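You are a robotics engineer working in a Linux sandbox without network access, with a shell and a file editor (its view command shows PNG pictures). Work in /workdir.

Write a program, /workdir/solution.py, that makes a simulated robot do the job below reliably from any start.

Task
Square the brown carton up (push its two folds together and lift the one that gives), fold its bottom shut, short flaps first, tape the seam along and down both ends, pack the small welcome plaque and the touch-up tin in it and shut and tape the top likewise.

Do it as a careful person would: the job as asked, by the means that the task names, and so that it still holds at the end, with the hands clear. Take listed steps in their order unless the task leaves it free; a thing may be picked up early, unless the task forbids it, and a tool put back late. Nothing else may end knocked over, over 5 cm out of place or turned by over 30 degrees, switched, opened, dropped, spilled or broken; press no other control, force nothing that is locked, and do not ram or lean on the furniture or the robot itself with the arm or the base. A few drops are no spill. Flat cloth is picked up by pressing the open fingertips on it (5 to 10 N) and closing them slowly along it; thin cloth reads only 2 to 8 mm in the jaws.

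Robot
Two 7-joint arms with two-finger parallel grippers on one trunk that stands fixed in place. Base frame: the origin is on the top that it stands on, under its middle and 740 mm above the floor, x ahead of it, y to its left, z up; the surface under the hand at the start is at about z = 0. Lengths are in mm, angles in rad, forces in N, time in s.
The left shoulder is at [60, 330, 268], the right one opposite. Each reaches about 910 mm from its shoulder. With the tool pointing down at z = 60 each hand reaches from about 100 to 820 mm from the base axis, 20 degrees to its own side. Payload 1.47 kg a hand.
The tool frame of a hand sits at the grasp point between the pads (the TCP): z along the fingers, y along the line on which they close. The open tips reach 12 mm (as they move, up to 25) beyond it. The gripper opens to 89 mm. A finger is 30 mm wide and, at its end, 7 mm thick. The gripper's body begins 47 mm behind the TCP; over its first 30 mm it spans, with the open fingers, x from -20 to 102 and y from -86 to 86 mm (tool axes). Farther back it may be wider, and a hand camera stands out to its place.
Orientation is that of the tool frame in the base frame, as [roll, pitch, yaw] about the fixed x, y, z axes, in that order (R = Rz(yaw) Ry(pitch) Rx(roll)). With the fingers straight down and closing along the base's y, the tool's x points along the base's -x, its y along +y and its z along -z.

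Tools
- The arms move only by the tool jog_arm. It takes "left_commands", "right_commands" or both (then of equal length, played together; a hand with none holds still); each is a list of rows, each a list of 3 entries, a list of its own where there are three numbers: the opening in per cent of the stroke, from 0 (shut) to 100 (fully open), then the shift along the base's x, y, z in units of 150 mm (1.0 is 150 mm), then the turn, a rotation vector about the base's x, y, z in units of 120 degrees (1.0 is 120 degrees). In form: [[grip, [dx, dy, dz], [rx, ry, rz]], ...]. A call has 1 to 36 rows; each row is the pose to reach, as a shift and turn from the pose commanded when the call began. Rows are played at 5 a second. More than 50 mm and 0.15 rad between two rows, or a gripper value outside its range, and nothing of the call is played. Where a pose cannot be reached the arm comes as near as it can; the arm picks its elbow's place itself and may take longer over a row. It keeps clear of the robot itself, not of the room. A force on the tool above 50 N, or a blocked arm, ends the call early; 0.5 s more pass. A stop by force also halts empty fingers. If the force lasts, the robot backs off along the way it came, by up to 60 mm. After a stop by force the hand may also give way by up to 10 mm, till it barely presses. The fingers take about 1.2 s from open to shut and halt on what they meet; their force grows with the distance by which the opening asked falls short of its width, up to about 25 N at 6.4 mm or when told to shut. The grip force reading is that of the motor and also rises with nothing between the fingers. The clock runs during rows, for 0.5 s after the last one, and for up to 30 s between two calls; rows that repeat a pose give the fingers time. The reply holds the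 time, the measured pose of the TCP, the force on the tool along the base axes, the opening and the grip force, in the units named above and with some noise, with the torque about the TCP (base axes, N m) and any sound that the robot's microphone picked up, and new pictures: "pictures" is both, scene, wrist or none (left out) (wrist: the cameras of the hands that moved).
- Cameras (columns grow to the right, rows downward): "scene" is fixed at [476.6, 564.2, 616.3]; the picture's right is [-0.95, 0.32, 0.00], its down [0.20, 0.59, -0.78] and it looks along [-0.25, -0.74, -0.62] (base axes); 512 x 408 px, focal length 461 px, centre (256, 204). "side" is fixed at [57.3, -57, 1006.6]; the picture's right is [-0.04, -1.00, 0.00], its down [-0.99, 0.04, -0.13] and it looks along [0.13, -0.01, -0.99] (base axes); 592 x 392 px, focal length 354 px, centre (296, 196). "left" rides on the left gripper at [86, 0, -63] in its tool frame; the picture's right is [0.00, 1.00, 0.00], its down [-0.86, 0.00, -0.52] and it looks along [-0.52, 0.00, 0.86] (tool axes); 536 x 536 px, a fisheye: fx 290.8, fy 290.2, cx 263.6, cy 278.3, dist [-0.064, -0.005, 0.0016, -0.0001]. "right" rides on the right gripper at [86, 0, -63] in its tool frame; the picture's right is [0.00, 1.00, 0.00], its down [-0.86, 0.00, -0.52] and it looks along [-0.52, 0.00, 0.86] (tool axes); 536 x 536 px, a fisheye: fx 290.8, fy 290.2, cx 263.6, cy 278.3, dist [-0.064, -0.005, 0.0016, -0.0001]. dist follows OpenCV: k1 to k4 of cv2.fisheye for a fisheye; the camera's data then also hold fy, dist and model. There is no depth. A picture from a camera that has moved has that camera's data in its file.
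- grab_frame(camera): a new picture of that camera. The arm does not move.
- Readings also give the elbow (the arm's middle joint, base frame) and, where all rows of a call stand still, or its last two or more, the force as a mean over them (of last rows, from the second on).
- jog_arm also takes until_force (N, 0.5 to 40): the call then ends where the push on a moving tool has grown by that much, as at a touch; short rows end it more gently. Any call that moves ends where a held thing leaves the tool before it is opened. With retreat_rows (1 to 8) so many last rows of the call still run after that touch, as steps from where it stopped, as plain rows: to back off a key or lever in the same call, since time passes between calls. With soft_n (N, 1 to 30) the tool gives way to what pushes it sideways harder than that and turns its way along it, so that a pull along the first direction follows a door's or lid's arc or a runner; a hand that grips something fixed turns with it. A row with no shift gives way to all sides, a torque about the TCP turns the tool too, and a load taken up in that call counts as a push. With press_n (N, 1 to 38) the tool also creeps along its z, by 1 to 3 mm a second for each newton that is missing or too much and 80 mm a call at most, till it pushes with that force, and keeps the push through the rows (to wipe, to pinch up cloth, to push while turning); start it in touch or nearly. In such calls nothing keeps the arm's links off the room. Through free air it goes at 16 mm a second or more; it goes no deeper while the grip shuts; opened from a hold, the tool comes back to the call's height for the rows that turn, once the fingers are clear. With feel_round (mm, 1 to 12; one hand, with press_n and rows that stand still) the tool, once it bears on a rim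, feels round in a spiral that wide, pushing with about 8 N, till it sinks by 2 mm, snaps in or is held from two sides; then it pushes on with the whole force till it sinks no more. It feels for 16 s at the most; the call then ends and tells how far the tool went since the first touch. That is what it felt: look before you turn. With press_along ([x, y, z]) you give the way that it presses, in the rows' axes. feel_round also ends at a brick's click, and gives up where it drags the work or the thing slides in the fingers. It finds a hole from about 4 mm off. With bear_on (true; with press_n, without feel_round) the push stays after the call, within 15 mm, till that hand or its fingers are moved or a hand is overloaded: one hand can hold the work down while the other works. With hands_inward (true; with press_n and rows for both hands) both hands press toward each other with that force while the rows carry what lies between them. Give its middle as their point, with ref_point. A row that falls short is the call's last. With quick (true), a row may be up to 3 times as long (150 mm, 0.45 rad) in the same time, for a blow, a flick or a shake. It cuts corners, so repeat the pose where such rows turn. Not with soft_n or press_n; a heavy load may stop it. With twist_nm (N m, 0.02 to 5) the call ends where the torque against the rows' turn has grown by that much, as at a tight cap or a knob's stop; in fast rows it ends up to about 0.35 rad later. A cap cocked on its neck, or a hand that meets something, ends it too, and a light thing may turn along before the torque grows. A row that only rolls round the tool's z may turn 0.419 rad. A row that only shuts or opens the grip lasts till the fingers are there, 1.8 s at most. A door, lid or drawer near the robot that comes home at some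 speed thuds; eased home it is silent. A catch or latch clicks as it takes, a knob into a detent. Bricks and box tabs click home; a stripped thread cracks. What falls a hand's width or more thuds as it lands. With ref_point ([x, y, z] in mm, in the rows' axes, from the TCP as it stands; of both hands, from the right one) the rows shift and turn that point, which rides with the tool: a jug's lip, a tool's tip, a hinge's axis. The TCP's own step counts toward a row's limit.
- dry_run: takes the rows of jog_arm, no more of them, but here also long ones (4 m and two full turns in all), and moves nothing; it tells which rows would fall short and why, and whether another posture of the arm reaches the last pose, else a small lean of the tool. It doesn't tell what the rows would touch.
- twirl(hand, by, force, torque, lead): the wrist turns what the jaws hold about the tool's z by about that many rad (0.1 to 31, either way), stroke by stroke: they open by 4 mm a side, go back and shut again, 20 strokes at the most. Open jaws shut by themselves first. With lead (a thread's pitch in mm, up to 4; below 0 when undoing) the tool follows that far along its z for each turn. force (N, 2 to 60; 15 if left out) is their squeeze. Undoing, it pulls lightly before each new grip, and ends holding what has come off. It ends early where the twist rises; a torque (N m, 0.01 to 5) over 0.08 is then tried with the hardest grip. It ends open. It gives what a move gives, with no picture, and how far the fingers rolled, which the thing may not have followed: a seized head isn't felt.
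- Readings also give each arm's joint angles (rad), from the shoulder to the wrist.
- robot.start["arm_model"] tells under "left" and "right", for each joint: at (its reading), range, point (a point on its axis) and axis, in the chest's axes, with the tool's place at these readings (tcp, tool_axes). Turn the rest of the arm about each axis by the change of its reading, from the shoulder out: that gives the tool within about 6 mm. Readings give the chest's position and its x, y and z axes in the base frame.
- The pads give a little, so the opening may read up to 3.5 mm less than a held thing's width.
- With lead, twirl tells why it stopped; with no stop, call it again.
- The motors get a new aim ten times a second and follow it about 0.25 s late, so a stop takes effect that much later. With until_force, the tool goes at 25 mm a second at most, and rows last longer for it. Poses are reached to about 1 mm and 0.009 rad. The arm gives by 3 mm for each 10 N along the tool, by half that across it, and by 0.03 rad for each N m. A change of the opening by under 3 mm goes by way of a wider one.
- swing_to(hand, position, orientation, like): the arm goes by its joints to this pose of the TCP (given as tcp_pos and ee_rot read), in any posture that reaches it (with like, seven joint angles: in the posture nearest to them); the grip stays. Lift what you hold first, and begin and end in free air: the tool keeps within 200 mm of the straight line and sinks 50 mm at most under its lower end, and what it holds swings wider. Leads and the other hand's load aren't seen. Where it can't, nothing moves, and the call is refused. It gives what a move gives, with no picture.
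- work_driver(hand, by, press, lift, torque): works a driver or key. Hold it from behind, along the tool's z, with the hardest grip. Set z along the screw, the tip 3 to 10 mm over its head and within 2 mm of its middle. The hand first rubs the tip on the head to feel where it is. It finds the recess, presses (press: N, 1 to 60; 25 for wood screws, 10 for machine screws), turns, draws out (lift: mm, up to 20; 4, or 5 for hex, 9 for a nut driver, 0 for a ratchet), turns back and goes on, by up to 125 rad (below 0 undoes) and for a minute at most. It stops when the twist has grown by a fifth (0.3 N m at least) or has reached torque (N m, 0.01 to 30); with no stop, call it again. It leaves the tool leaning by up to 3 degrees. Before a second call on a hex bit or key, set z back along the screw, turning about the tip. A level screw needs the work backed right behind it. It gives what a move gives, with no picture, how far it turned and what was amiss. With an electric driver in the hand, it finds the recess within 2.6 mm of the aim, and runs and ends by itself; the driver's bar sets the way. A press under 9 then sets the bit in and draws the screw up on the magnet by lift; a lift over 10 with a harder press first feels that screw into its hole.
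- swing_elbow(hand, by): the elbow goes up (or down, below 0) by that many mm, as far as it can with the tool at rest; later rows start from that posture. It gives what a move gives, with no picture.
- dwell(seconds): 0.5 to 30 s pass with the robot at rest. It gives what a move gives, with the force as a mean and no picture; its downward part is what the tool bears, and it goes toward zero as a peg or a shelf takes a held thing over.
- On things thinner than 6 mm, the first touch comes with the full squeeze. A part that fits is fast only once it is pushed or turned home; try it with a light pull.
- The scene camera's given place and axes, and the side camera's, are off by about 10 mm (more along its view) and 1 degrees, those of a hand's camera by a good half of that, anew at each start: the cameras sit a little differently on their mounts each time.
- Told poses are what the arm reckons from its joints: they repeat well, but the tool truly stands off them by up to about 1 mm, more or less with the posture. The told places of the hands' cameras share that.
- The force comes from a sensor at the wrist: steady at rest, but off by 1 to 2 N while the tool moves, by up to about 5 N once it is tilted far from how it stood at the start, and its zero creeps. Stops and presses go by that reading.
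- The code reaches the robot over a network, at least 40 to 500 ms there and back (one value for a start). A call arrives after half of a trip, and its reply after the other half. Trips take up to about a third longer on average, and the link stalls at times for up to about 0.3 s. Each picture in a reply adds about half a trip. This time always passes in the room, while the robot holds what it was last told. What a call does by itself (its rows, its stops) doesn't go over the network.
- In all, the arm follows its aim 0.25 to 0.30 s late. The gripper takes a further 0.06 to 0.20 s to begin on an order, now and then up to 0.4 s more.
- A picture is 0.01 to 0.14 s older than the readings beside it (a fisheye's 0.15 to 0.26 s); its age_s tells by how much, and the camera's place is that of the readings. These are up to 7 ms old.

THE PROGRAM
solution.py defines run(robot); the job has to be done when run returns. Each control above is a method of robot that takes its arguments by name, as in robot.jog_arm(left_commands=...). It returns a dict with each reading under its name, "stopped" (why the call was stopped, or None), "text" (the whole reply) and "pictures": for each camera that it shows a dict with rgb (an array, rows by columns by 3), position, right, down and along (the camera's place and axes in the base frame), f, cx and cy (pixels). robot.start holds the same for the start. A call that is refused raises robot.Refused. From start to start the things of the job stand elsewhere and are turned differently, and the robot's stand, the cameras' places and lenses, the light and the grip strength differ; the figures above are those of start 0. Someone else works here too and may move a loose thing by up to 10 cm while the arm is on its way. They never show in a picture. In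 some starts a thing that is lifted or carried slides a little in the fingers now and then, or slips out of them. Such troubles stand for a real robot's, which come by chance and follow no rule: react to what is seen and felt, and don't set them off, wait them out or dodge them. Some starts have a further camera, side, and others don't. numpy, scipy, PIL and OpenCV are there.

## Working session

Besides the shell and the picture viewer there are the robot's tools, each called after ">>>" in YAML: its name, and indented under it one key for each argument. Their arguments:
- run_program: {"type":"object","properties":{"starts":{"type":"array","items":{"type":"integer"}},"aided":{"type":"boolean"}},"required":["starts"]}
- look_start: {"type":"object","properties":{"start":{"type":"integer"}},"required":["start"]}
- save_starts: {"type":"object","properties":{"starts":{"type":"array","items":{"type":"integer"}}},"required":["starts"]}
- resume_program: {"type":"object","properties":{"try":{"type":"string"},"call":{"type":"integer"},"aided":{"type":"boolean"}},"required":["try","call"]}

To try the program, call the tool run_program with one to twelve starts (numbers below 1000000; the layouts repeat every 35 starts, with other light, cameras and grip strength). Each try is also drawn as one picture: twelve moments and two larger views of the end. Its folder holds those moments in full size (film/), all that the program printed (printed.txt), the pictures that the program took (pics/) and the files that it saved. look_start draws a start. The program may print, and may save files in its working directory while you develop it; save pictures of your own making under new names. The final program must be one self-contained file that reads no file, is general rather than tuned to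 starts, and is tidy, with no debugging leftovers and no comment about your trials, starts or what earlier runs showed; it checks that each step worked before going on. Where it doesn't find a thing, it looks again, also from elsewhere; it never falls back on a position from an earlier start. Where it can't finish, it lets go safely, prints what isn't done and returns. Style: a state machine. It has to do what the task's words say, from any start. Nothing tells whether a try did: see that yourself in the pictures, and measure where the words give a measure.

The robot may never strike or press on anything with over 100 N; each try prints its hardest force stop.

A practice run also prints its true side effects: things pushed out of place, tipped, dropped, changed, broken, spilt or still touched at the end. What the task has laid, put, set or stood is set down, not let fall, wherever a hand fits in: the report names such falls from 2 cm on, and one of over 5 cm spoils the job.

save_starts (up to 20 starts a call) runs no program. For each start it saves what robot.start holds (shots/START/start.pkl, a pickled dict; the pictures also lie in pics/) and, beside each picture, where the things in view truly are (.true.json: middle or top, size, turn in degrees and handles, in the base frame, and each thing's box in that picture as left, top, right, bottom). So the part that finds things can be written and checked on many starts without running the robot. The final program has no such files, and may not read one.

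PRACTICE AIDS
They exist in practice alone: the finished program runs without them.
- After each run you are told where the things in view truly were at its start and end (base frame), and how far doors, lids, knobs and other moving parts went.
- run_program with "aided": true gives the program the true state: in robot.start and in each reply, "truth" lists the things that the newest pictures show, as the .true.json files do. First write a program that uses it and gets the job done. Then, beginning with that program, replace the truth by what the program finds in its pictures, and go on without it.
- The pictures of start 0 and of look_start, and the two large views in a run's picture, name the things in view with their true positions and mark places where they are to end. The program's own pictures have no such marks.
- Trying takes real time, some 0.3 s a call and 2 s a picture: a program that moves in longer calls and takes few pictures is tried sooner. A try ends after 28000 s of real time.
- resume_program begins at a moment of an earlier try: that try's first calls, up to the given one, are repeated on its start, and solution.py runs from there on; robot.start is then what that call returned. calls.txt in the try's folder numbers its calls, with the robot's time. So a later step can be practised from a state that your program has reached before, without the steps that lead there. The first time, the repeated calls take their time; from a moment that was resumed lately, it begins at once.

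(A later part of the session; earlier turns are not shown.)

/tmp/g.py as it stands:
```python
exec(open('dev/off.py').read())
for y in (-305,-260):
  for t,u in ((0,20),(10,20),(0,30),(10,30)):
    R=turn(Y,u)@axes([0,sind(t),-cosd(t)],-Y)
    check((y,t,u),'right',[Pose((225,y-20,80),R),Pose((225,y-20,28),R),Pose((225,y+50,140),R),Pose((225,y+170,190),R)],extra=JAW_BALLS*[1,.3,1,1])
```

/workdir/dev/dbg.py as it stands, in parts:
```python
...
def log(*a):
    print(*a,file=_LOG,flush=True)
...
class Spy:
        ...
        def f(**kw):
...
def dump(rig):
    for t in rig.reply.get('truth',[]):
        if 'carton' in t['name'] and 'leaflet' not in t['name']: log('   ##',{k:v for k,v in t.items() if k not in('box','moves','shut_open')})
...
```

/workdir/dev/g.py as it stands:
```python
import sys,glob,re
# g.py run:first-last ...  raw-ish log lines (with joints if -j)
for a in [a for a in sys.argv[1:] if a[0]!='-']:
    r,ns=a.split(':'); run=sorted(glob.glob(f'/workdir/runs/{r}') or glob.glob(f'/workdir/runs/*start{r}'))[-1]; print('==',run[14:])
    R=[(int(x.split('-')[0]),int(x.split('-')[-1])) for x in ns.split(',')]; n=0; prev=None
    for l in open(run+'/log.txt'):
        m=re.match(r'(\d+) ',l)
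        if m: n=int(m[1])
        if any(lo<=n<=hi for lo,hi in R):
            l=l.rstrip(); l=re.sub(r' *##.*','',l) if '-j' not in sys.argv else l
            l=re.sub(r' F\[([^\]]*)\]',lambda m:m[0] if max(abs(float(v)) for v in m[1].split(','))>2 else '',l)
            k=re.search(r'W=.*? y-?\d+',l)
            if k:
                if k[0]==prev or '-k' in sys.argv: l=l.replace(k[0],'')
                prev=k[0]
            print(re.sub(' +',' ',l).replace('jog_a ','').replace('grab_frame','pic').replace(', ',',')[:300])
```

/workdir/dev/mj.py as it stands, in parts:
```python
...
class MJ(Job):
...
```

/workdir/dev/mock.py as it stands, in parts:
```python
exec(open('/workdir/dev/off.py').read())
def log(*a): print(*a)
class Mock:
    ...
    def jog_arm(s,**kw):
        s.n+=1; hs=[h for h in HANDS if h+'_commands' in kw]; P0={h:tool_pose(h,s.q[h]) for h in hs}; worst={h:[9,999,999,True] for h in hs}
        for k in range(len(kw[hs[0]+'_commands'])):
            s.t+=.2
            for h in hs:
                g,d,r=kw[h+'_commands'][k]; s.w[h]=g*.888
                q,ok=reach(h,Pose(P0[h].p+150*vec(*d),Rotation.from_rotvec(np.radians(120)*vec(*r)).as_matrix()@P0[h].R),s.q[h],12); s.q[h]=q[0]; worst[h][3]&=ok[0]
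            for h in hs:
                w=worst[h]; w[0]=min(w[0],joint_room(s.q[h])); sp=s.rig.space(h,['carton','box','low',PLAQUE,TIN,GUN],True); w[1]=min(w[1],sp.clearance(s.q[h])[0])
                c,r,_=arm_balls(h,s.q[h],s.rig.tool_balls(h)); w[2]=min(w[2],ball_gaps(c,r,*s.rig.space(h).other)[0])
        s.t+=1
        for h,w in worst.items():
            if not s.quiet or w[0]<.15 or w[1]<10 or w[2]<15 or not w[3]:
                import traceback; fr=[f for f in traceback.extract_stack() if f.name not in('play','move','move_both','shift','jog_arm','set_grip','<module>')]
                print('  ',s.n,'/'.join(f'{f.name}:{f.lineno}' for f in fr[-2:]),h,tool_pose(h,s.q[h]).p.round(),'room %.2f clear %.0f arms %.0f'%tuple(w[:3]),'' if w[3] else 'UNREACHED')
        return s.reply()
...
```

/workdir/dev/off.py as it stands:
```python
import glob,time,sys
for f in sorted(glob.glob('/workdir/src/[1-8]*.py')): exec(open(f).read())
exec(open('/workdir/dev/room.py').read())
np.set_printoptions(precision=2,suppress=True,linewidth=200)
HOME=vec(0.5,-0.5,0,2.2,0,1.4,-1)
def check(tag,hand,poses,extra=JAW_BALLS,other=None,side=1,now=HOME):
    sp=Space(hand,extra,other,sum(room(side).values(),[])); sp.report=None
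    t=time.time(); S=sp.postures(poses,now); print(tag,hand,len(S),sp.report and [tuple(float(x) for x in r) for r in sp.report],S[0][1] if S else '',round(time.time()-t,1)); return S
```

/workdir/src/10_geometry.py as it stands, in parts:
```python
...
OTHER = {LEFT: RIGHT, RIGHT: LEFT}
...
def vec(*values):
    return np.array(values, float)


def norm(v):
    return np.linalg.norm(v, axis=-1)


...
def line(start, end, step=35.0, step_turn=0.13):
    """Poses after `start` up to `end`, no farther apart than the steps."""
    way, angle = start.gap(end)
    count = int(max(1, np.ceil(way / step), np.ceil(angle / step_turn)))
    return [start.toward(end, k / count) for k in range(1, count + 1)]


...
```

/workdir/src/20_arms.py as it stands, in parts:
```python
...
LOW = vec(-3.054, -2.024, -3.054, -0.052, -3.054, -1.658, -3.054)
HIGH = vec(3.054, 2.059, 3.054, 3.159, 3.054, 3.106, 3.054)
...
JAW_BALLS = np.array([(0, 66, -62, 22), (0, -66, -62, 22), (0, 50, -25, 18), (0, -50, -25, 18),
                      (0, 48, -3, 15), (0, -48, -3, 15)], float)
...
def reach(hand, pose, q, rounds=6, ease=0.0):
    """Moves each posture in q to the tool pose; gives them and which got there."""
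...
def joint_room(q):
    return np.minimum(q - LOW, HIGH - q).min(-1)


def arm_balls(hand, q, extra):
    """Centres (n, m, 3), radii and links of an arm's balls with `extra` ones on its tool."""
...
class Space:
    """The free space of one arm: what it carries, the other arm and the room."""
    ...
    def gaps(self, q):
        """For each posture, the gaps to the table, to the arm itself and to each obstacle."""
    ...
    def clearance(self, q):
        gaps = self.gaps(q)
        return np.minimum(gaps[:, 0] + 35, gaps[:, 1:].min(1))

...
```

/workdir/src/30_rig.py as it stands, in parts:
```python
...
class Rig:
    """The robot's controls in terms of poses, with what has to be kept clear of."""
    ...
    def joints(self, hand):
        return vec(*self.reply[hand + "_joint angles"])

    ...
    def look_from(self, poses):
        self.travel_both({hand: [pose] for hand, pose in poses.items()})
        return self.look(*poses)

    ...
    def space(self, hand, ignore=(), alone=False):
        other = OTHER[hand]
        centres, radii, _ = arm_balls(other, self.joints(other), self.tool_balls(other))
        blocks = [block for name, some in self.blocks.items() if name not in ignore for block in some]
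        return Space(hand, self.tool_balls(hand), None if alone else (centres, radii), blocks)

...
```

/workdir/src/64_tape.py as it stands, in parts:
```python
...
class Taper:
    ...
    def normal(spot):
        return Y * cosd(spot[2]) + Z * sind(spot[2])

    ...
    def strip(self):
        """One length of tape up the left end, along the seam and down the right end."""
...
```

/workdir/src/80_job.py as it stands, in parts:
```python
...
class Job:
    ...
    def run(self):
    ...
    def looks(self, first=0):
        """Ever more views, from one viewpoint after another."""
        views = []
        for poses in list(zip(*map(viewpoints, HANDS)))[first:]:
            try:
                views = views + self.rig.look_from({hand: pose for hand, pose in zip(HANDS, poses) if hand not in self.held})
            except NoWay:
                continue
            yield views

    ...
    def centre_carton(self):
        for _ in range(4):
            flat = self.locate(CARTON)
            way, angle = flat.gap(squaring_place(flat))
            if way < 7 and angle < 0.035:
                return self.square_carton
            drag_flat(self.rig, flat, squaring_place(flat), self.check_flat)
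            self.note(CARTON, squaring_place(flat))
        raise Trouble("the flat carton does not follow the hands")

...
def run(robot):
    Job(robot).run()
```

```bash
cd /workdir && python3 dev/g.py -k -j 30:345-362 8:386-397 | cut -c1-260; grep -h "arm near\|near the" runs/*/log.txt | sed 's/.*!!//' | sed 's/##.*//' | sort | uniq -c
```

```text
== 048_start30
345 675.8 L[260,150,400] w0 R[260,-150,400] w0 ## [-0.094,-0.902,0.246,2.279,0.579,1.7,1.728] [-0.487,-0.995,0.389,2.241,0.733,1.892,1.513] [0.01,0.02,0.01] [0.06,0.1,0.03]
346 swing 678.2 L[369,43,594] w0 ## [-0.562,-0.744,0.483,1.805,1.119,1.557,0.867] [0.02,0.0,0.04]
347 swing 680.6 L[616,217,234] w0 ## [-0.82,0.024,1.08,2.279,1.183,0.155,0.445] [0.02,0.06,-0.01]
348 swing 682.1 L[548,269,150] w0 ## [-1.086,0.375,1.508,2.522,1.203,-0.518,0.257] [0.02,0.08,0.03]
349 swing 683.8 L[470,336,218] w0 ## [-1.367,0.785,1.963,2.759,1.244,-1.243,0.028] [0.03,0.01,0.05]
350 swing 686.0 L[244,166,218] w0 ## [-1.051,0.986,2.283,2.508,2.433,-1.19,0.058] [-0.03,-0.04,0.01]
351 swing 688.8 R[295,-154,490] w0 ## [-0.536,-0.314,0.892,1.401,0.143,2.253,1.649] [0.0,0.06,0.01]
352 swing 690.8 R[241,158,780] w0 ## [-0.712,-0.075,1.67,0.869,0.464,1.257,1.861] [0.09,0.03,0.03]
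353 swing 692.2 R[141,28,1040] w0 ## [-0.709,0.073,2.039,0.599,0.527,0.75,2.004] [-0.02,-0.01,0.03]
354 swing 694.4 R[171,-310,1166] w0 ## [-0.93,0.22,2.604,0.361,0.654,0.225,2.119] [-0.15,0.14,-0.07]
355 swing 697.1 R[338,-319,1010] w0 ## [-1.269,0.941,2.634,1.318,1.009,0.463,1.7] [-0.04,0.13,-0.11]
356 swing 699.7 R[217,-346,788] w0 ## [-2.915,0.806,2.594,2.318,2.206,2.0,1.513] [-0.08,0.07,-0.09]
357 swing 702.3 R[455,-194,612] w0 ## [-1.977,1.049,2.438,2.431,2.377,0.569,0.916] [-0.04,0.08,0.0]
358 swing 704.7 R[220,-80,262] w0 ## [-1.141,1.229,2.32,2.564,2.51,-0.787,0.438] [0.11,0.06,0.01]
359 swing 706.1 R[246,-169,288] w0 ## [-1.023,0.974,2.375,2.32,2.529,-1.36,0.009] [0.06,0.05,0.02]
360 swing 707.2 R[245,-169,217] w0 ## [-1.058,0.993,2.276,2.506,2.433,-1.194,0.042] [0.06,0.08,0.03]
361 713.4 L[244,68,118] F[-0.9,1.3,5.4] w0 R[245,-70,118] F[1.0,-0.3,4.8] w0 ## [-0.571,0.674,1.798,2.452,2.285,-0.799,0.239] [-0.588,0.679,1.81,2.461,2.283,-0.798,0.229] [0.1,0.04,0.03] [0.01,0.02,0.01]
362 714.6 L[244,67,114] F[0.2,0.5,4.1] w0 R[245,-69,114] F[-0.5,0.1,3.3] w0 !! stopped in row 3 (left hand): the arm was blocked (arm near the other arm); the commanded pose is now the measured one ## [-0.527,0.668,1.759,2.436,2.285,-0.806,0.239] [-0.543,0.661
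== 048_start8
386 pic right
SEE box [245. 1. -1. 3. 2. 2. 3.] match 0.91/250 2 err [-1.5 0.3] -0.0
387 834.2 L[260,150,400] w0 R[260,-150,400] w0 ## [-0.105,-0.902,0.25,2.278,0.585,1.702,1.716] [-0.476,-0.993,0.384,2.244,0.731,1.883,1.52] [-0.03,-0.01,-0.01] [-0.05,-0.14,-0.05]
388 swing 837.0 L[626,277,336] w0 ## [-0.789,-0.234,0.862,2.238,1.4,0.326,0.908] [0.05,0.0,0.06]
389 swing 839.6 L[395,511,181] w0 ## [-1.58,0.377,1.552,2.197,2.262,-0.991,0.08] [0.0,-0.04,-0.02]
390 swing 841.5 L[247,170,218] w0 ## [-1.059,0.988,2.271,2.499,2.435,-1.196,0.017] [0.02,-0.02,-0.01]
391 swing 844.3 R[341,-483,239] w0 ## [-0.517,-0.574,-0.534,2.702,0.763,1.147,0.384] [-0.15,-0.01,0.02]
392 swing 847.3 R[358,-643,163] F[-0.6,1.4,-3.4] w0 ## [-1.827,-0.578,1.129,2.756,2.447,0.525,-0.183] [-0.42,-0.4,-0.01]
393 swing 850.2 R[351,-446,296] F[0.9,1.3,-5.3] w0 ## [-1.264,-0.246,1.639,2.452,2.154,-1.227,1.192] [-0.79,-0.07,-0.12]
394 swing 852.0 R[328,-298,186] w0 ## [-1.136,0.386,1.944,2.48,2.283,-1.218,0.642] [-0.29,-0.18,0.06]
395 swing 853.7 R[244,-167,218] w0 ## [-1.047,0.991,2.279,2.508,2.429,-1.192,0.07] [-0.01,-0.17,-0.03]
396 860.2 L[247,70,118] F[-0.5,1.3,4.4] w0 R[245,-68,118] F[-1.7,-1.5,5.2] w0 ## [-0.583,0.682,1.798,2.45,2.29,-0.803,0.202] [-0.571,0.679,1.798,2.452,2.279,-0.801,0.253] [0.04,-0.03,0.0] [-0.05,-0.16,-0.02]
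397 861.6 L[247,70,113] F[-1.0,-0.2,3.7] w0 R[245,-67,113] F[-1.9,0.5,3.8] w0 !! stopped in row 4 (left hand): the arm was blocked (arm near the other arm); the commanded pose is now the measured one ## [-0.525,0.67,1.745,2.431,2.292,-0.815,0.208] [-0.51,0.668
      3  stopped in row 3 (left hand): the arm was blocked (arm near the other arm); the commanded pose is now the measured one 
      4  stopped in row 4 (left hand): the arm was blocked (arm near the other arm); the commanded pose is now the measured one 
      1  stopped in row 6 (left hand): the arm was blocked (arm near the other arm); the commanded pose is now the measured one 
```

```bash
cd /workdir && cat dev/off.py dev/room.py dev/cam.py dev/v.py dev/mont.py dev/begin.py
```

```text
import glob,time,sys
for f in sorted(glob.glob('/workdir/src/[1-8]*.py')): exec(open(f).read())
exec(open('/workdir/dev/room.py').read())
np.set_printoptions(precision=2,suppress=True,linewidth=200)
HOME=vec(0.5,-0.5,0,2.2,0,1.4,-1)
def check(tag,hand,poses,extra=JAW_BALLS,other=None,side=1,now=HOME):
    sp=Space(hand,extra,other,sum(room(side).values(),[])); sp.report=None
    t=time.time(); S=sp.postures(poses,now); print(tag,hand,len(S),sp.report and [tuple(float(x) for x in r) for r in sp.report],S[0][1] if S else '',round(time.time()-t,1)); return S
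def room(side=1):
    lean=lambda x:Pose((x,0,0),turn(Y,29.5))
    F=Pose() if side>0 else Pose.flat(295,0,180)
    return {'room':[Block((455,-900,375),(900,10,620),F),Block((465,-900,920),(900,150,1200),F),Block((700,-900,0),(900,900,1200),F),Block((-900,-900,0),(0,-690,1200),F),Block((-900,-1200,0),(900,-830,1200),F)],
     'leaflet':[Block((0,-480,0),(200,y,305),F@lean(x)) for x,y in ((348,75),(440,165))]}
import numpy as np, json, cv2
from PIL import Image
A=np.array
def load(f):
    f=f.replace('.png','')
    c=json.load(open(f+'.json')); c['rgb']=A(Image.open(f+'.png').convert('RGB')); return c
def proj(c,P):
    P=np.asarray(P,float); d=P-A(c['position']); x=d@A(c['right']); y=d@A(c['down']); z=d@A(c['along'])
    if c.get('model')=='fisheye':
        r=np.hypot(x,y)+1e-9; t=np.arctan2(r,z); k=c['dist']; td=t*(1+k[0]*t**2+k[1]*t**4+k[2]*t**6+k[3]*t**8)
        return np.stack([c['cx']+c['f']*td*x/r,c['cy']+c['fy']*td*y/r],-1)
    return np.stack([c['cx']+c['f']*x/z,c['cy']+c.get('fy',c['f'])*y/z],-1)
def ray(c,uv):
    x=(uv[0]-c['cx'])/c['f']; y=(uv[1]-c['cy'])/c.get('fy',c['f'])
    if c.get('model')=='fisheye':
        td=np.hypot(x,y); t=td; k=c['dist']
        for _ in range(20): t=td/(1+k[0]*t**2+k[1]*t**4+k[2]*t**6+k[3]*t**8)
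        v=A([np.sin(t)*x/td,np.sin(t)*y/td,np.cos(t)])
    else: v=A([x,y,1.]); v/=np.linalg.norm(v)
    return A(c['position']),v[0]*A(c['right'])+v[1]*A(c['down'])+v[2]*A(c['along'])
def tri(obs):
    M=np.zeros((3,3));b=np.zeros(3)
    for c,uv in obs:
        o,d=ray(c,uv); Q=np.eye(3)-np.outer(d,d); M+=Q;b+=Q@o
    p=np.linalg.solve(M,b); return p,[np.linalg.norm(proj(c,p)-uv) for c,uv in obs]
def ortho(c,o,ex,ey,xr,yr,s=3,grid=20):
    xs=np.arange(xr[0],xr[1],1/s); ys=np.arange(yr[1],yr[0],-1/s)
    X,Y=np.meshgrid(xs,ys); P=A(o,float)+X[...,None]*A(ex)+Y[...,None]*A(ey)
    uv=proj(c,P).astype(np.float32); im=cv2.remap(c['rgb'],uv[...,0],uv[...,1],cv2.INTER_CUBIC)
    if grid:
        ov=im.copy()
        for x in range(int(np.ceil(xr[0]/grid))*grid,int(xr[1]),grid):
            u=int((x-xr[0])*s); cv2.line(ov,(u,0),(u,im.shape[0]),(0,255,255),1); cv2.putText(im,str(x),(u+1,22),0,0.35,(255,255,0)); cv2.putText(ov,str(x),(u+1,22),0,0.35,(255,255,0))
        for y in range(int(np.ceil(yr[0]/grid))*grid,int(yr[1]),grid):
            v=int((yr[1]-y)*s); cv2.line(ov,(0,v),(im.shape[1],v),(0,255,255),1); cv2.putText(im,str(y),(1,v-1),0,0.35,(255,255,0)); cv2.putText(ov,str(y),(1,v-1),0,0.35,(255,255,0))
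        im=cv2.addWeighted(im,.8,ov,.2,0)
    return Image.fromarray(im)
import sys,glob; sys.path.insert(0,'/workdir/dev')
from mont import mont; from cam import *
# v.py run pattern cols scale [first last]
run=sorted(glob.glob(f'/workdir/runs/{sys.argv[1]}*'))[-1] if sys.argv[1]!='-' else sorted(glob.glob('/workdir/runs/*'))[-1]
fs=sorted(f for p in sys.argv[2].split(',') for f in glob.glob(f'{run}/pics/*{p}*.png') if '/000_' not in f)
if len(sys.argv)>5: fs=fs[int(sys.argv[5]):int(sys.argv[6]) if len(sys.argv)>6 else None]
ims=[]
if not fs: Image.new("RGB",(20,20)).save("/tmp/a.png"); print("no pictures"); sys.exit()
for f in fs:
    c=load(f); im=Image.fromarray((255*(c['rgb']/255)**.8).astype(np.uint8))
    if c['down'][2]>0.1: im=im.rotate(180)
    ims.append(im)
mont(ims,'/tmp/a.png',int(sys.argv[3]),float(sys.argv[4]),[f.split('/')[-1] for f in fs]); print(run,len(fs))
import sys
from PIL import Image, ImageDraw
def mont(files,out,cols=3,scale=1.0,labels=None):
    ims=[Image.open(f).convert('RGB') if isinstance(f,str) else f for f in files]
    ims=[i.resize((int(i.width*scale),int(i.height*scale)),Image.LANCZOS) for i in ims]
    w=max(i.width for i in ims);h=max(i.height for i in ims)
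    rows=(len(ims)+cols-1)//cols
    M=Image.new('RGB',(w*cols,h*rows))
    for k,i in enumerate(ims):
        M.paste(i,((k%cols)*w,(k//cols)*h))
        lab=labels[k] if labels else (files[k][-30:] if isinstance(files[k],str) else str(k))
        d=ImageDraw.Draw(M); d.rectangle([(k%cols)*w,(k//cols)*h,(k%cols)*w+6*len(lab)+4,(k//cols)*h+12],fill=(0,0,0)); d.text(((k%cols)*w+2,(k//cols)*h),lab,fill=(255,255,0))
    M.save(out)
if __name__=='__main__':
    mont(sys.argv[4:],sys.argv[1],int(sys.argv[2]),float(sys.argv[3]))
def begin(robot):
    rig=Rig(Spy(robot)); rig.blocks=room(); rig.blocks['low']=[Block((-100,-900,-10),(900,900,50))]; return rig
```

```bash
cd /workdir && export OMP_NUM_THREADS=1 && cat > dev/fam.py <<'EOF'
import sys; sys.argv=['x','0']
__name__='fam'
exec(open('/workdir/dev/mj.py').read())
LOUD=False
import traceback
_travel=Rig.travel
def full(sp,poses,now):
    random=np.random.default_rng(0)
    q=np.vstack([now,random.uniform(LOW,HIGH,(250,7))*.8, vec(0,-.3,0,2,0,1.4,0)+random.normal(0,1,(150,7))*vec(.8,.5,.8,.3,.8,.4,1.8)])
    q,there=reach(sp.hand,poses[0],np.clip(q,LOW,HIGH),rounds=35,ease=0.15); first=q=q[there]
    if not len(q): return []
    room,clear,haste=joint_room(q),sp.clearance(q),np.zeros(len(q))
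    for a,b in zip(poses,poses[1:]):
        for p in line(a,b,25,.12):
            m,there=reach(sp.hand,p,q); haste=np.maximum(haste,np.abs(m-q).max(1)); q=m
            room=np.where(there,np.minimum(room,joint_room(q)),-1); clear=np.minimum(clear,sp.clearance(q))
    merit=4*np.minimum(room,.35)+np.minimum(clear,45)/20-3*np.maximum(haste-.2,0)
    out={}
    for k in np.argsort(-merit):
        if room[k]>.06 and clear[k]>0 and haste[k]<.7:
            key=('N' if abs(first[k][2])<1.6 else 'S')+('+' if first[k][5]>0 else '-')
            out.setdefault(key,(merit[k],room[k],clear[k],first[k]))
    return out
def travel(s,hand,*courses,ignore=(),alone=False):
    now=s.joints(hand); sp=s.space(hand,ignore,alone); n=_travel(s,hand,*courses,ignore=ignore,alone=alone)
    fr=[f.name for f in traceback.extract_stack() if f.name not in('travel','go','travel_both','<module>')][-1]
    if fr!='look_from' or STATE=='survey':
        o=full(sp,courses[n],now)
        print(STATE[:10],fr[:10],hand[0],n,' '.join(f'{k}:{v[1]:.2f}/{v[2]:.0f}'+(str(v[3].round(1)).replace('  ',' ') if k=='N+' or 'N+' not in o else '') for k,v in sorted(o.items())),flush=True)
    return n
Rig.travel=travel
_print=print
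def print(*a,**k):
    if a[0]!='  ': _print(*a,**k)
j=MJ(8,0); j.run()
EOF
timeout 550 python3 dev/fam.py
```

```text
survey look_from l 0 N+:0.76/50[ 0.9 -0.9 -0.2 2.3 0.1 1.5 2.3] N-:0.24/71 S+:0.35/132 S-:0.24/71
survey look_from r 0 N+:0.87/107[ 0. -0.9 0.2 2.3 0.5 1.6 1.8] N-:0.24/71 S+:0.35/81 S-:0.24/71
survey look_from l 0 N+:0.68/98[ 1.3 -1.2 -0.3 2.5 -0.5 1.7 1.1] N-:0.24/71 S+:0.35/61 S-:0.15/60
survey look_from r 0 N+:0.65/110[-0. -1.1 0.3 2.5 0.3 1.6 0.1] N-:0.24/71 S+:0.38/48 S-:0.15/60
survey look_from l 0 N+:0.78/98[ 2. -1.2 -0.7 2.2 -0.8 1.9 -1.8] N-:0.23/71 S+:0.66/94 S-:0.21/71
survey look_from r 0 N+:0.91/56[ 1.6 -0.9 -0.7 2.3 -0.5 1.7 -2.1] N-:0.13/44 S+:0.61/56 S-:0.12/46
clear_benc take l 6 N+:0.43/28[ 1.4 -0.4 -0.7 2.6 -0.3 0.8 -2.3] N-:0.36/28 S+:0.51/28 S-:0.46/28
clear_benc put_down l 1 N+:0.39/17[-1.  0.4 1.2 2.2 -0.4 0.9 -2.7] N-:0.47/17 S+:0.62/17 S-:0.40/17
clear_benc take l 0 N+:0.11/54[ 1.8 -1. -0.7 2.9 -0.6 1.2 2.6] N-:0.49/45 S+:0.09/52 S-:0.34/50
clear_benc put_down l 2 N+:0.49/17[-0.6 -0.4 0.8 2.6 0.3 0.9 1.5] N-:0.42/17 S+:0.55/17 S-:0.57/17
centre_car drag_flat l 0 N+:0.31/39[ 0.2 -0.2 0.9 2.6 0.8 0.6 2.1] N-:0.56/39 S+:0.28/39 S-:0.53/39
centre_car drag_flat r 0 N+:0.26/44[-0.3 -0.7 0.7 2.8 0.8 1.2 1.4] N-:0.18/44 S+:0.23/37 S-:0.38/40
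square_car square_up l 0 N+:0.11/22[-0.1 -0.7 0.7 2.9 0.7 1.1 1.7] N-:0.41/37 S+:0.11/11 S-:0.44/37
square_car square_up r 0 N+:0.14/33[-0.5 -0.8 0.6 3.  0.7 1.3 -0.5] S+:0.20/16 S-:0.40/33
stand_bott roll_carto l 0 N+:0.27/25[ 1.1 1.1 -1.3 2.8 1.3 2.4 0.5] S+:0.16/22 S-:0.10/0
stand_bott roll_carto r 0 N+:0.27/23[ 1.1 1.1 -1.3 2.8 1.3 2.4 0.5] S+:0.15/23
fold_short fold_short l 0 N+:0.45/64[-0.2 -1.1 0.4 2.6 0.6 1.6 1.6] N-:0.34/73 S+:0.32/98 S-:0.33/49
fold_short fold_short r 0 N+:0.45/66[-0.2 -1.1 0.4 2.6 0.6 1.6 1.6] N-:0.34/73 S+:0.32/51 S-:0.33/49
fold_long fold_long_ l 0 S-:0.23/50[ 1.7 -0.5 -1.9 2.5 -2.3 -1.  0.8]
fold_long fold_long_ r 0 N+:0.68/69[ 1.2 -0.4 -0.1 2.2 -0.  1.4 -2. ] N-:0.22/69 S+:0.75/69 S-:0.15/65
fold_long fold_long_ r 0 N+:0.52/47[ 0.2 -1.1 0.6 2.5 0.9 1.5 2.1] N-:0.35/42 S+:0.28/47 S-:0.22/46
slide_to_t slide_cart l 0 N+:0.06/36[ 0.1 -1.1 0.  2.9 0.6 1.3 1.5] N-:0.38/83 S+:0.13/40 S-:0.33/43
slide_to_t slide_cart r 0 N-:0.30/43[ 1.7 -1.2 -0.8 2.6 2.6 -1. -0.3] S-:0.18/43[ 2.2 0.6 -2.5 2.7 -2.2 -1.4 -2.3]
tack take r 0 N+:0.28/44[-1.1 -1.1 -1.3 2.9 -0.3 1.2 -1.8] N-:0.31/41 S+:0.32/44 S-:0.31/40
tack hold l 0 N+:0.20/119[ 2. -1.7 -0.8 2.8 -1.  1.2 0.2] N-:0.38/79 S+:0.22/75 S-:0.44/68
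tack tack r 0 N+:0.85/16[ 1.3 -0.8 -0.7 2.1 0.5 1.8 0.7] S+:0.36/16
tape hold l 0 N+:0.18/16[ 2.4 -1.2 -0.4 2.8 -1.2 1.4 -1.6] N-:0.41/16 S+:0.19/16 S-:0.38/16
tape strip r 0 N+:0.73/19[ 0.7 -0.5 -0.3 2.  0.6 2.1 0.5] S+:0.41/19
return_gun put_down r 0 N+:0.33/30[-1. -1.6 -1.5 2.8 -0.7 1.4 -1.4] N-:0.37/30 S+:0.32/30 S-:0.31/30
slide_to_b slide_cart l 0 N+:0.06/22[-0.1 -1.3 0.3 2.9 0.9 1.5 1.5] N-:0.35/78 S+:0.11/30 S-:0.38/39
slide_to_b slide_cart r 0 N-:0.28/28[ 1.6 -1.3 -0.6 2.7 2.7 -1.1 -0.2] S-:0.19/28[ 2.2 0.7 -2.7 2.8 -2.4 -1.5 -2.4]
turn_uprig roll_carto l 0 N+:0.16/39[ 1.1 1. -1.4 2.7 1.2 2.4 0.8] S+:0.15/36
turn_uprig roll_carto r 0 N+:0.16/39[ 1.1 1. -1.4 2.7 1.2 2.4 0.8] S+:0.15/36
pack_plaqu take l 0 N+:0.55/8[-1.  0.6 1.3 2. -0.7 1. -2.5] N-:0.43/3 S+:0.63/8
pack_plaqu set_inside l 0 N+:0.64/25[-0.1 -0.6 1.  2.3 0.5 1.3 2.2] S+:0.34/25
make_room push_plaqu l 1 N+:0.37/49[ 2.5 -1. -1.  2.3 -1.1 1.6 0.3] N-:0.17/0 S+:0.61/49 S-:0.16/11
pack_tin take l 0 N+:0.54/54[-1. -0.6 1.1 2.5 0.7 1.  1.2] N-:0.59/54 S+:0.55/54 S-:0.57/54
pack_tin set_inside l 0 N+:0.65/33[-0.1 -0.6 1.  2.2 0.5 1.3 2.2] S+:0.36/33
fold_short fold_short l 0 N+:0.23/47[-0.1 -1.1 0.4 2.8 0.7 1.4 1.6] N-:0.41/48 S+:0.20/69 S-:0.37/67
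fold_short fold_short r 0 N+:0.23/47[-0.1 -1.1 0.4 2.8 0.7 1.4 1.6] N-:0.41/48 S+:0.19/47 S-:0.37/64
fold_long fold_long_ l 0 N-:0.32/26[-1.1 0.7 0.8 2.5 -2.3 -0.9 0.5] S-:0.30/38[ 2. -0.7 -2.3 2.5 -2.3 -0.9 0.5]
fold_long fold_long_ r 0 N+:0.56/65[ 1.3 -0.4 -0.1 2.4 -0.1 1.1 -1.9] N-:0.38/58 S+:0.63/65 S-:0.33/57
fold_long fold_long_ r 0 N+:0.36/47[ 0.5 -1.  0.7 2.7 0.9 1.1 2.2] N-:0.27/45 S+:0.31/47 S-:0.26/46
slide_to_t slide_cart l 0 N-:0.31/75[ 1.7 -1.1 -1.  2.7 2.4 -0.8 -0.3] S-:0.18/75[ 2.1 0.4 -2.3 2.8 -2.1 -1.1 -2.6]
slide_to_t slide_cart r 0 N-:0.16/19[ 1.7 -1.1 -1.  2.7 2.4 -0.8 -0.3] S-:0.08/19[ 2.1 0.4 -2.3 2.8 -2.1 -1.1 -2.6]
tack take r 0 N+:0.33/44[-1. -1.6 -1.5 2.8 -0.7 1.4 -1.4] N-:0.31/41 S+:0.32/44 S-:0.31/40
tack hold l 0 N+:0.12/75[ 1.8 -1.6 -1.1 3. -1.1 1.  0. ] N-:0.26/82 S+:0.11/33 S-:0.39/49
tack tack r 0 N+:0.65/16[ 1.3 -0.9 -0.8 2.3 0.4 1.7 0.5] S+:0.65/16
tape hold l 0 N+:0.12/16[ 1.9 -1. -0.3 3. -1.2 0.9 -1.6] N-:0.41/16 S+:0.12/16 S-:0.32/16
tape strip r 0 N+:0.59/19[ 0.5 -0.5 -0.2 2.3 0.6 1.9 0.3] S+:0.61/17
return_gun put_down r 0 N+:0.33/30[-1. -1.6 -1.5 2.8 -0.7 1.4 -1.4] N-:0.37/30 S+:0.32/30 S-:0.31/30
The carton is packed and taped.
```

```bash
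cd /workdir && export OMP_NUM_THREADS=1 && cat > /tmp/q.py <<'EOF'
exec(open('/workdir/dev/off.py').read())
import collections
rows=[]
for f in sorted(glob.glob('/workdir/runs/*/log.txt')):
    st=''; cur={}
    for l in open(f):
        if l.startswith('STATE'): st=l[6:].strip()
        if '##' not in l or not re.match(r'\d+ ',l): continue
        a,b=l.split('##')[:2]
        if 'REFUSED' in a:
            h=b.split()[0]
            try: q=eval(b[b.index('['):]); rows.append((f,st,a.split()[0],'REF',h,np.array(q),dict(cur),''))
            except Exception: pass
            continue
        hs=[{'L':'left','R':'right'}[x] for x in re.findall(r' ([LR])\[',a)]
        qs=[eval(x) for x in re.findall(r'\[[^\]]*\]',b)]; qs=[q for q in qs if len(q)==7]
        old=dict(cur)
        for h,q in zip(hs,qs): cur[h]=np.array(q)
        for h,q in zip(hs,qs): rows.append((f,st,a.split()[0],a.split()[1],h,np.array(q),{**cur,h:old.get(h)},a.split('!!')[1] if '!!' in a else ''))
import pickle; pickle.dump(rows,open('/tmp/rows.pkl','wb'))
for kind in ('jog_a','swing'):
    R=[r for r in rows if r[3]==kind and r[5][5]>0]
    print(kind,len(R)); 
    for r in sorted(R,key=lambda r:-r[5][3])[:60:5]: print('  ',r[0][14:-8],r[1],r[2],r[4],r[5],r[7][:100])
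print('families in squaring')
for r in rows:
    if r[1]=='square_carton' and r[3]=='swing' and '/048' in r[0]: print(r[0][14:-8],r[2],r[4],r[5])
print('refused')
for r in rows:
    if r[3]=='REF':
        h=r[4]; o=OTHER[h]; sp=Space(h,JAW_BALLS,arm_balls(o,r[6][o],JAW_BALLS)[:2],[]); g=sp.gaps(np.linspace(r[6][h],r[5],15))
        print(r[0][14:-8],r[1][:8],r[2],h[0],r[5].round(1),'start',g[0][[0,1,2,-1]].round(),'min',g.min(0)[[0,1,2,-1]].round(),'end',g[-1][[0,1,2,-1]].round())
print('near other')
for r in rows:
    if 'near the other' in r[7] and r[4]=='left':
        a=arm_balls('left',r[5],JAW_BALLS*vec(1,.3,1,1)); b=arm_balls('right',r[6]['right'],JAW_BALLS*vec(1,.3,1,1))
        D=norm(a[0][0][:,None]-b[0][0][None])-a[1][:,None]-b[1]; print(D.min().round(),np.unravel_index(D.argmin(),D.shape))
EOF
python3 /tmp/q.py
```

```text
jog_a 1146
   013_start26  19 left [ 1.49 -0.5  -1.52  3.16 -1.12  0.08  2.64] 
   015_start26  12 left [ 1.34 -0.41 -0.92  3.16 -0.57  0.16  2.54] 
   022_start5  60 right [ 0.98 -1.24 -1.53  3.11 -1.1   1.11  0.75] 
   016_start26  20 left [ 0.56 -0.35  0.47  3.1   0.93  0.34  1.67] 
   016_start26  19 left [ 0.72 -0.32  0.24  3.1   0.43  0.32  2.09] 
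   020_start26  9 right [ 1.05 -1.28 -1.42  3.09 -1.02  1.14  0.84] 
   047_start8 square_carton 105 right [ 1.05 -1.27 -1.42  3.08 -1.01  1.15  0.82] 
   015_start26  9 left [ 0.73 -0.29  0.25  3.07  0.42  0.3   2.1 ] 
   022_start5  62 right [ 1.06 -1.42 -1.18  3.07 -0.8   1.29  0.88] 
   016_start26  15 left [ 0.6  -0.29  0.37  3.04  0.25  0.41  2.27] 
   016_start26  10 left [ 0.6  -0.28  0.37  3.03  0.25  0.4   2.27] 
   019_start26  10 right [ 0.08 -0.68  0.27  2.99  0.54  1.08 -0.01] 
swing 834
   022_start5  56 right [ 0.88 -1.48 -1.15  3.06 -0.74  1.42  0.72] 
   047_start8 square_carton 97 right [ 0.89 -1.46 -1.15  3.04 -0.74  1.41  0.71] 
   027_start5  27 right [-0.01 -1.19 -1.54  2.93 -0.57  1.19 -0.6 ] 
   039_start5  15 right [-0.73 -1.14 -0.44  2.91  1.61  1.32 -0.74] 
   047_start8 stand_bottom_up 140 left [ 1.75  0.87 -2.33  2.88  1.04  2.42  1.13] 
   047_start8 centre_carton 58 right [-0.24 -0.65  0.55  2.87  0.67  1.19  1.33] 
   039_start5  16 right [-0.46 -1.02 -0.42  2.85  0.51  0.72 -0.98] 
   047_start8 stand_bottom_up 149 left [ 1.21  0.53 -1.69  2.85  1.02  2.02  0.81] 
   022_start5  72 right [-0.01 -0.05 -0.68  2.83  0.87  1.46  0.74] 
   039_start5  14 right [-0.39 -0.93 -1.27  2.8  -0.31  1.06 -0.48] 
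   039_start5  17 right [-0.21 -0.89 -0.39  2.79 -0.56  0.13 -1.24] 
   048_start26 centre_carton 90 left [-0.07 -0.53  0.76  2.79  0.85  0.97  1.57] 
families in squaring
048_start1 112 left [-0.78 -0.29  0.75  2.25  1.52  0.84  1.04]
048_start1 113 left [-1.26  0.33  1.24  2.27  2.29 -0.13  0.62]
048_start1 114 left [-0.95  0.65  1.93  2.38  2.67 -1.1  -0.29]
048_start1 115 left [-0.8   0.62  1.68  2.46  2.57 -0.9  -0.27]
048_start1 116 right [-0.9  -0.99  0.13  2.76  0.42  0.84  1.72]
048_start1 117 right [-0.92 -1.08 -0.17  2.76  2.34  1.01  1.25]
048_start1 118 right [-1.18 -0.47  0.62  2.71  2.14 -0.12  0.38]
048_start1 119 right [-1.22 -0.15  0.92  2.66  2.09 -0.71 -0.13]
048_start1 120 right [-1.36  0.12  1.29  2.61  2.09 -1.23 -0.69]
048_start1 121 right [-1.57  0.71  1.78  2.69  2.06 -1.15 -1.15]
048_start1 122 right [-1.77  1.32  2.26  2.76  2.02 -1.07 -1.61]
048_start1 123 right [-1.37  1.19  1.88  2.69  2.37 -1.09 -1.96]
048_start26 179 left [-0.   -0.49  0.85  2.38  1.46  0.66  1.34]
048_start26 180 left [-0.03  0.02  1.43  2.56  1.6  -1.06  0.32]
048_start26 181 left [-0.89  0.75  1.91  2.37  2.57 -1.16 -0.2 ]
048_start26 182 left [-0.77  0.73  1.7   2.46  2.46 -0.97 -0.17]
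048_start26 183 right [ 1.06 -1.02  0.09  2.22  1.91 -0.61  0.71]
048_start26 184 right [ 0.66 -1.33  0.2   2.48  1.74 -0.9   1.31]
048_start26 185 right [ 0.3  -1.64  0.31  2.76  1.54 -1.22  1.92]
048_start26 186 right [-0.34 -0.77  1.23  2.57  1.83 -1.24  0.17]
048_start26 187 right [-0.91  0.1   2.08  2.38  2.12 -1.27 -1.55]
048_start26 188 right [-1.38  1.19  1.89  2.7   2.37 -1.08 -1.94]
048_start30 79 left [-0.67 -0.38  0.87  2.38  1.1   0.4   0.83]
048_start30 80 left [-1.55  0.09  1.64  2.47  1.77 -0.78 -0.24]
048_start30 81 left [-0.96  0.63  1.92  2.37  2.68 -1.09 -0.28]
048_start30 82 left [-0.79  0.61  1.66  2.45  2.59 -0.9  -0.27]
048_start30 83 right [ 0.62 -0.52 -0.26  2.08  0.01  2.56 -0.16]
048_start30 84 right [-0.17 -0.19  1.15  2.72  0.43  0.05  0.77]
048_start30 85 right [-0.67  0.62  2.06  2.7   1.91 -1.27 -0.78]
048_start30 86 right [-1.32  1.26  1.86  2.66  2.31 -1.16 -1.93]
048_start8 83 left [-0.7  -0.7   0.66  2.38  1.14  0.83  1.22]
048_start8 84 left [-0.92 -0.4   0.92  2.52  1.51 -0.23  0.96]
048_start8 85 left [-1.06  0.38  1.79  2.19  2.62 -0.75  0.27]
048_start8 86 left [-0.8   0.65  1.71  2.48  2.55 -0.9  -0.18]
048_start8 87 right [-1.25 -1.06 -0.51  1.87  1.6   1.99  0.57]
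048_start8 88 right [-1.14 -0.95 -0.04  2.04  1.67  0.82  0.02]
048_start8 89 right [-0.92 -0.83  0.41  2.21  1.68 -0.43 -0.53]
048_start8 90 right [-1.19 -0.53  0.64  2.76  1.27 -0.29  0.11]
048_start8 91 right [-1.87 -0.13  1.41  2.56  1.76 -0.54 -0.46]
048_start8 92 right [-2.51  0.24  2.16  2.37  2.24 -0.74 -1.  ]
048_start8 93 right [-1.3   1.26  1.84  2.63  2.31 -1.17 -1.97]
refused
039_start5  30 l [ 0.5  0.5 -1.4  2.8  1.3  2.6  0.6] start [157. 122. 207. 329.] min [129.  75. 169. 329.] end [134.  75. 169. 433.]
041_start5  29 r [ 2.9  1.  -2.9  2.3  0.8  3.  -1.2] start [  6.  79. 243. 326.] min [  6.   6.  84. 257.] end [338.   6.  84. 291.]
041_start5  30 r [ 2.9  1.  -2.9  2.3  0.8  3.  -1.2] start [188. 122. 210. 294.] min [188.   6.  84. 250.] end [338.   6.  84. 291.]
041_start5  31 r [ 2.9  1.  -2.9  2.3  0.8  3.  -1.2] start [312.  71. 150. 250.] min [312.   6.  84. 249.] end [338.   6.  84. 291.]
041_start5  31 r [ 2.9  0.  -2.4  2.5  1.6  2.3 -1.8] start [312.  71. 150. 250.] min [256.  71. 114.  72.] end [256. 122. 117.  72.]
041_start5  32 r [ 2.9  0.  -2.4  2.5  1.6  2.3 -1.8] start [322.  86. 123. 167.] min [256.  86. 113.  72.] end [256. 122. 117.  72.]
048_start1 clear_be 28 l [ 2.   0.2 -1.9  2.3  0.3  0.6 -0.1] start [152. 199. 250. 445.] min [144. 192. 189. 320.] end [175. 192. 189. 320.]
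048_start1 centre_c 87 r [-2.7  0.2  0.9  2.8  1.8  2.7  1.7] start [285.  79. 187. 231.] min [179.  41. 187. 231.] end [179.  41. 273. 322.]
048_start1 centre_c 87 r [-2.  -0.1  0.7  2.6  1.5  2.5  1.7] start [285.  79. 187. 231.] min [225.  74. 187. 231.] end [225.  76. 246. 280.]
048_start1 centre_c 87 r [-1.   0.   0.8  2.8  1.8  2.2  1.9] start [285.  79. 187. 231.] min [165.  45. 187. 164.] end [165.  45. 233. 164.]
048_start1 centre_c 87 r [-1.2 -0.2  0.7  2.6  1.5  2.2  1.8] start [285.  79. 187. 231.] min [231.  79. 187. 220.] end [231.  89. 226. 220.]
048_start1 centre_c 87 r [-1.9  0.2  2.1  2.8  1.1  2.7  2.7] start [285.  79. 187. 231.] min [193.  31. 155.  97.] end [216.  32. 157.  98.]
048_start1 centre_c 87 r [-1.6 -0.1  1.3  2.6  1.2  2.5  2.2] start [285.  79. 187. 231.] min [201.  33. 187. 121.] end [201.  34. 239. 121.]
048_start1 inspect_ 291 l [ 1.2 -1.3  0.5  2.7  2.1 -0.3  1.8] start [263.  97.   7. 151.] min [263.  86.   7. 151.] end [277.  86.  41. 297.]
048_start26 centre_c 70 r [-0.3  0.2  1.1  2.8  1.6  2.7  0.9] start [252.  81.  72.  66.] min [180.  29.  34.  45.] end [180.  29.  53.  52.]
048_start26 centre_c 70 r [-0.3 -0.1  0.9  2.6  1.3  2.5  1. ] start [252.  81.  72.  66.] min [218.  63.  36.  66.] end [218.  63.  36.  71.]
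048_start26 square_c 184 r [ 0.3 -1.6  0.3  2.8  1.5 -1.3  1.9] start [329. 108. 158. 308.] min [210.  74. 158. 308.] end [210.  74. 174. 332.]
048_start26 tack 293 r [-0.1 -1.5 -0.5  2.7  1.9  0.3  1.9] start [315. 165. 158. 343.] min [235. 135. 158. 343.] end [235. 135. 165. 484.]
048_start30 clear_be 31 l [ 2.   0.2 -1.9  2.3  0.3  0.6 -0.1] start [263. 221. 255. 554.] min [169. 192. 189. 321.] end [175. 192. 189. 321.]
048_start30 fold_sho 444 r [-1.2 -1.2 -0.2  2.8  2.7  1.   1.3] start [316. 151. 114. 325.] min [293. 133.  35. 249.] end [293. 133.  35. 249.]
048_start8 tack 205 r [-0.4 -1.1 -0.5  2.5  2.   0.7  1.7] start [327. 184. 153. 307.] min [323. 163. 153. 307.] end [323. 163. 157. 436.]
048_start8 return_g 276 r [-0.5 -1.3 -0.9  2.8  2.4 -0.3  1.5] start [285.  97. 172. 303.] min [227.  97. 148. 221.] end [227. 134. 148. 221.]
048_start8 turn_upr 319 r [ 0.9  0.3 -0.9  2.8  1.2  2.7  1.8] start [248.  86. 151. 227.] min [132.  54. 145. 213.] end [132.  54. 176. 213.]
048_start8 turn_upr 319 r [ 0.7 -0.  -0.7  2.6  1.   2.4  1.8] start [248.  86. 151. 227.] min [194.  70. 145. 222.] end [194.  70. 146. 222.]
048_start8 fold_sho 424 r [-0.4 -0.   1.5  1.6  1.7  0.2  1. ] start [361. 223. 156. 188.] min [361. 166. 108.  64.] end [424. 166. 137.  72.]
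near other
2.0 (np.int64(15), np.int64(15))
2.0 (np.int64(15), np.int64(15))
2.0 (np.int64(15), np.int64(15))
-1.0 (np.int64(15), np.int64(15))
-2.0 (np.int64(15), np.int64(15))
7.0 (np.int64(15), np.int64(15))
-1.0 (np.int64(15), np.int64(15))
-2.0 (np.int64(15), np.int64(15))
```

```bash
cd /workdir && python3 dev/g.py -k -j 1:72-75,290-294,392-395,412-415 26:311-314 8:115-118 | sed 's/; the commanded pose is now the measured one//; s/\] \[[-0-9.,]*\]$/]/' | cut -c1-220
```

```text
== 048_start1
72 swing 151.6 R[408,196,480] F[-6.8,2.2,-0.6] w0 ## [-0.703,0.356,1.833,1.866,2.323,0.178,1.07]
73 swing 153.2 R[379,132,543] F[-7.1,1.7,-1.0] w0 ## [-0.878,0.78,2.11,2.007,2.433,0.178,1.018]
74 swing 157.4 R[301,-213,738] F[-8.2,1.1,-1.3] w0 ## [-0.124,-0.976,0.021,2.583,2.555,1.527,2.637]
75 swing 158.9 R[506,-148,491] F[-9.4,0.2,2.8] w0 !! stopped (right hand): the force on the tool passed its limit at 50 N (the readings are from after the stop) ## [-0.305,-0.557,0.38,2.606,2.503,1.243,2.279]
TROUBLE the right arm was stopped on its way
290 594.8 R[98,-586,131] F[-2.9,0.4,1.4] w43 ## [-0.457,-1.501,-1.51,2.594,-0.654,1.388,-1.435]
STATE inspect_tape
291 swing_to REFUSED it found no way there; nothing moved ## left [1.171529167026546,-1.2950863129147052,0.5250450386325237,2.6845536185492804,2.105213448275848,-0.3005591106654038,1.7589617364611976]
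291 swing 596.7 L[151,7,416] F[-0.7,-1.3,2.2] w0 ## [1.307,-0.88,0.466,2.576,2.246,-0.546,1.628]
292 swing 600.5 L[132,51,524] F[-0.9,-1.3,2.5] w0 ## [-0.456,0.97,2.983,2.747,1.319,-1.555,2.035]
293 swing 602.3 L[66,-152,303] w0 ## [-0.216,0.531,2.217,2.634,1.08,-0.801,2.005]
294 swing 604.6 L[180,-177,186] F[1.0,3.8,11.9] w0 !! stopped (left hand): the force on the tool passed its limit at 50 N (the readings are from after the stop) ## [-0.051,-0.161,1.456,2.423,0.855,0.197,2.183]
TROUBLE the left arm was stopped on its way
392 swing 821.7 R[325,186,607] F[-5.1,1.3,0.2] w0 ## [-0.084,-0.478,0.897,1.805,1.056,0.564,1.403]
393 swing 823.9 R[389,241,512] F[-6.4,1.5,-0.4] w0 ## [-0.686,-0.068,1.714,1.766,1.981,0.283,0.227]
394 swing 828.0 R[262,-146,461] F[-4.0,1.5,-1.4] w0 ## [-0.801,-0.677,0.358,2.281,1.194,2.367,3.063]
395 swing 829.9 R[428,-107,371] F[-6.0,1.3,-0.9] w0 !! stopped (right hand): the force on the tool passed its limit at 50 N (the readings are from after the stop) ## [-0.831,-0.356,0.691,2.306,1.41,1.733,2.505]
TROUBLE the right arm was stopped on its way
412 swing 863.3 L[260,149,400] w0 ## [-0.016,-0.894,0.211,2.288,0.552,1.663,1.765]
413 swing 868.0 R[274,22,526] F[-7.0,1.6,-0.7] w0 ## [0.36,-0.859,0.213,2.669,2.162,1.159,1.667]
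414 swing 869.6 R[330,96,268] F[-6.1,1.5,-0.4] w0 ## [-0.075,-0.211,0.784,2.639,2.281,1.185,1.398]
415 swing 871.1 R[311,116,226] F[-6.0,1.7,-0.5] w0 !! the right wrist leant on something,up to 28 N | stopped (right hand): the arm was blocked (hand on something outside) ## [-0.173,0.038,0.937,2.618,2.327,1.194,1.306]
TROUBLE the right arm was stopped on its way
== 048_start26
311 585.2 L[208,46,206] F[-0.1,-3.0,13.6] w91 ## [0.367,-0.347,0.066,2.695,-2.098,-0.789,1.206]
312 586.2 L[208,46,205] F[-0.8,-3.5,16.7] w91 ## [0.368,-0.346,0.066,2.697,-2.094,-0.787,1.201]
313 swing 588.1 L[208,46,205] F[-1.0,-3.4,16.7] w91 R[95,-532,201] F[0.2,-2.1,-3.1] w22 ## [0.368,-0.347,0.066,2.697,-2.094,-0.787,1.203] [-0.534,-1.213,-1.164,2.599,2.824,-0.962,2.04] [0.07,0.0,0.02]
314 swing 590.1 L[209,46,208] F[-1.5,-0.2,8.7] w90 R[88,-696,273] F[-8.8,25.4,-0.9] w26 !! stopped (right hand): the force on the tool passed its limit at 62 N (the readings are from after the stop) ## [0.365,-0.353,0.06
TROUBLE the right arm was stopped on its way
== 048_start8
115 swing 240.7 R[187,46,276] F[0.9,-1.7,3.8] w88 ## [-1.141,1.063,2.136,2.768,2.618,0.136,-1.157]
116 swing 243.1 R[263,-56,690] F[3.2,-1.0,-1.0] w88 ## [-1.197,1.08,2.363,2.59,2.606,1.37,-0.187]
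117 swing 245.6 R[159,-408,727] F[3.1,0.9,-5.2] w88 ## [-1.293,1.033,2.606,2.41,2.505,2.63,0.791]
118 swing 248.7 R[295,-141,687] F[3.9,-1.0,-2.2] w88 !! the right wrist leant on something,up to 28 N | stopped (right hand): the arm was blocked ## [-0.904,0.559,1.59,1.901,1.847,2.363,0.017]
TROUBLE the right arm was stopped on its way
STATE stand_bottom_up
```

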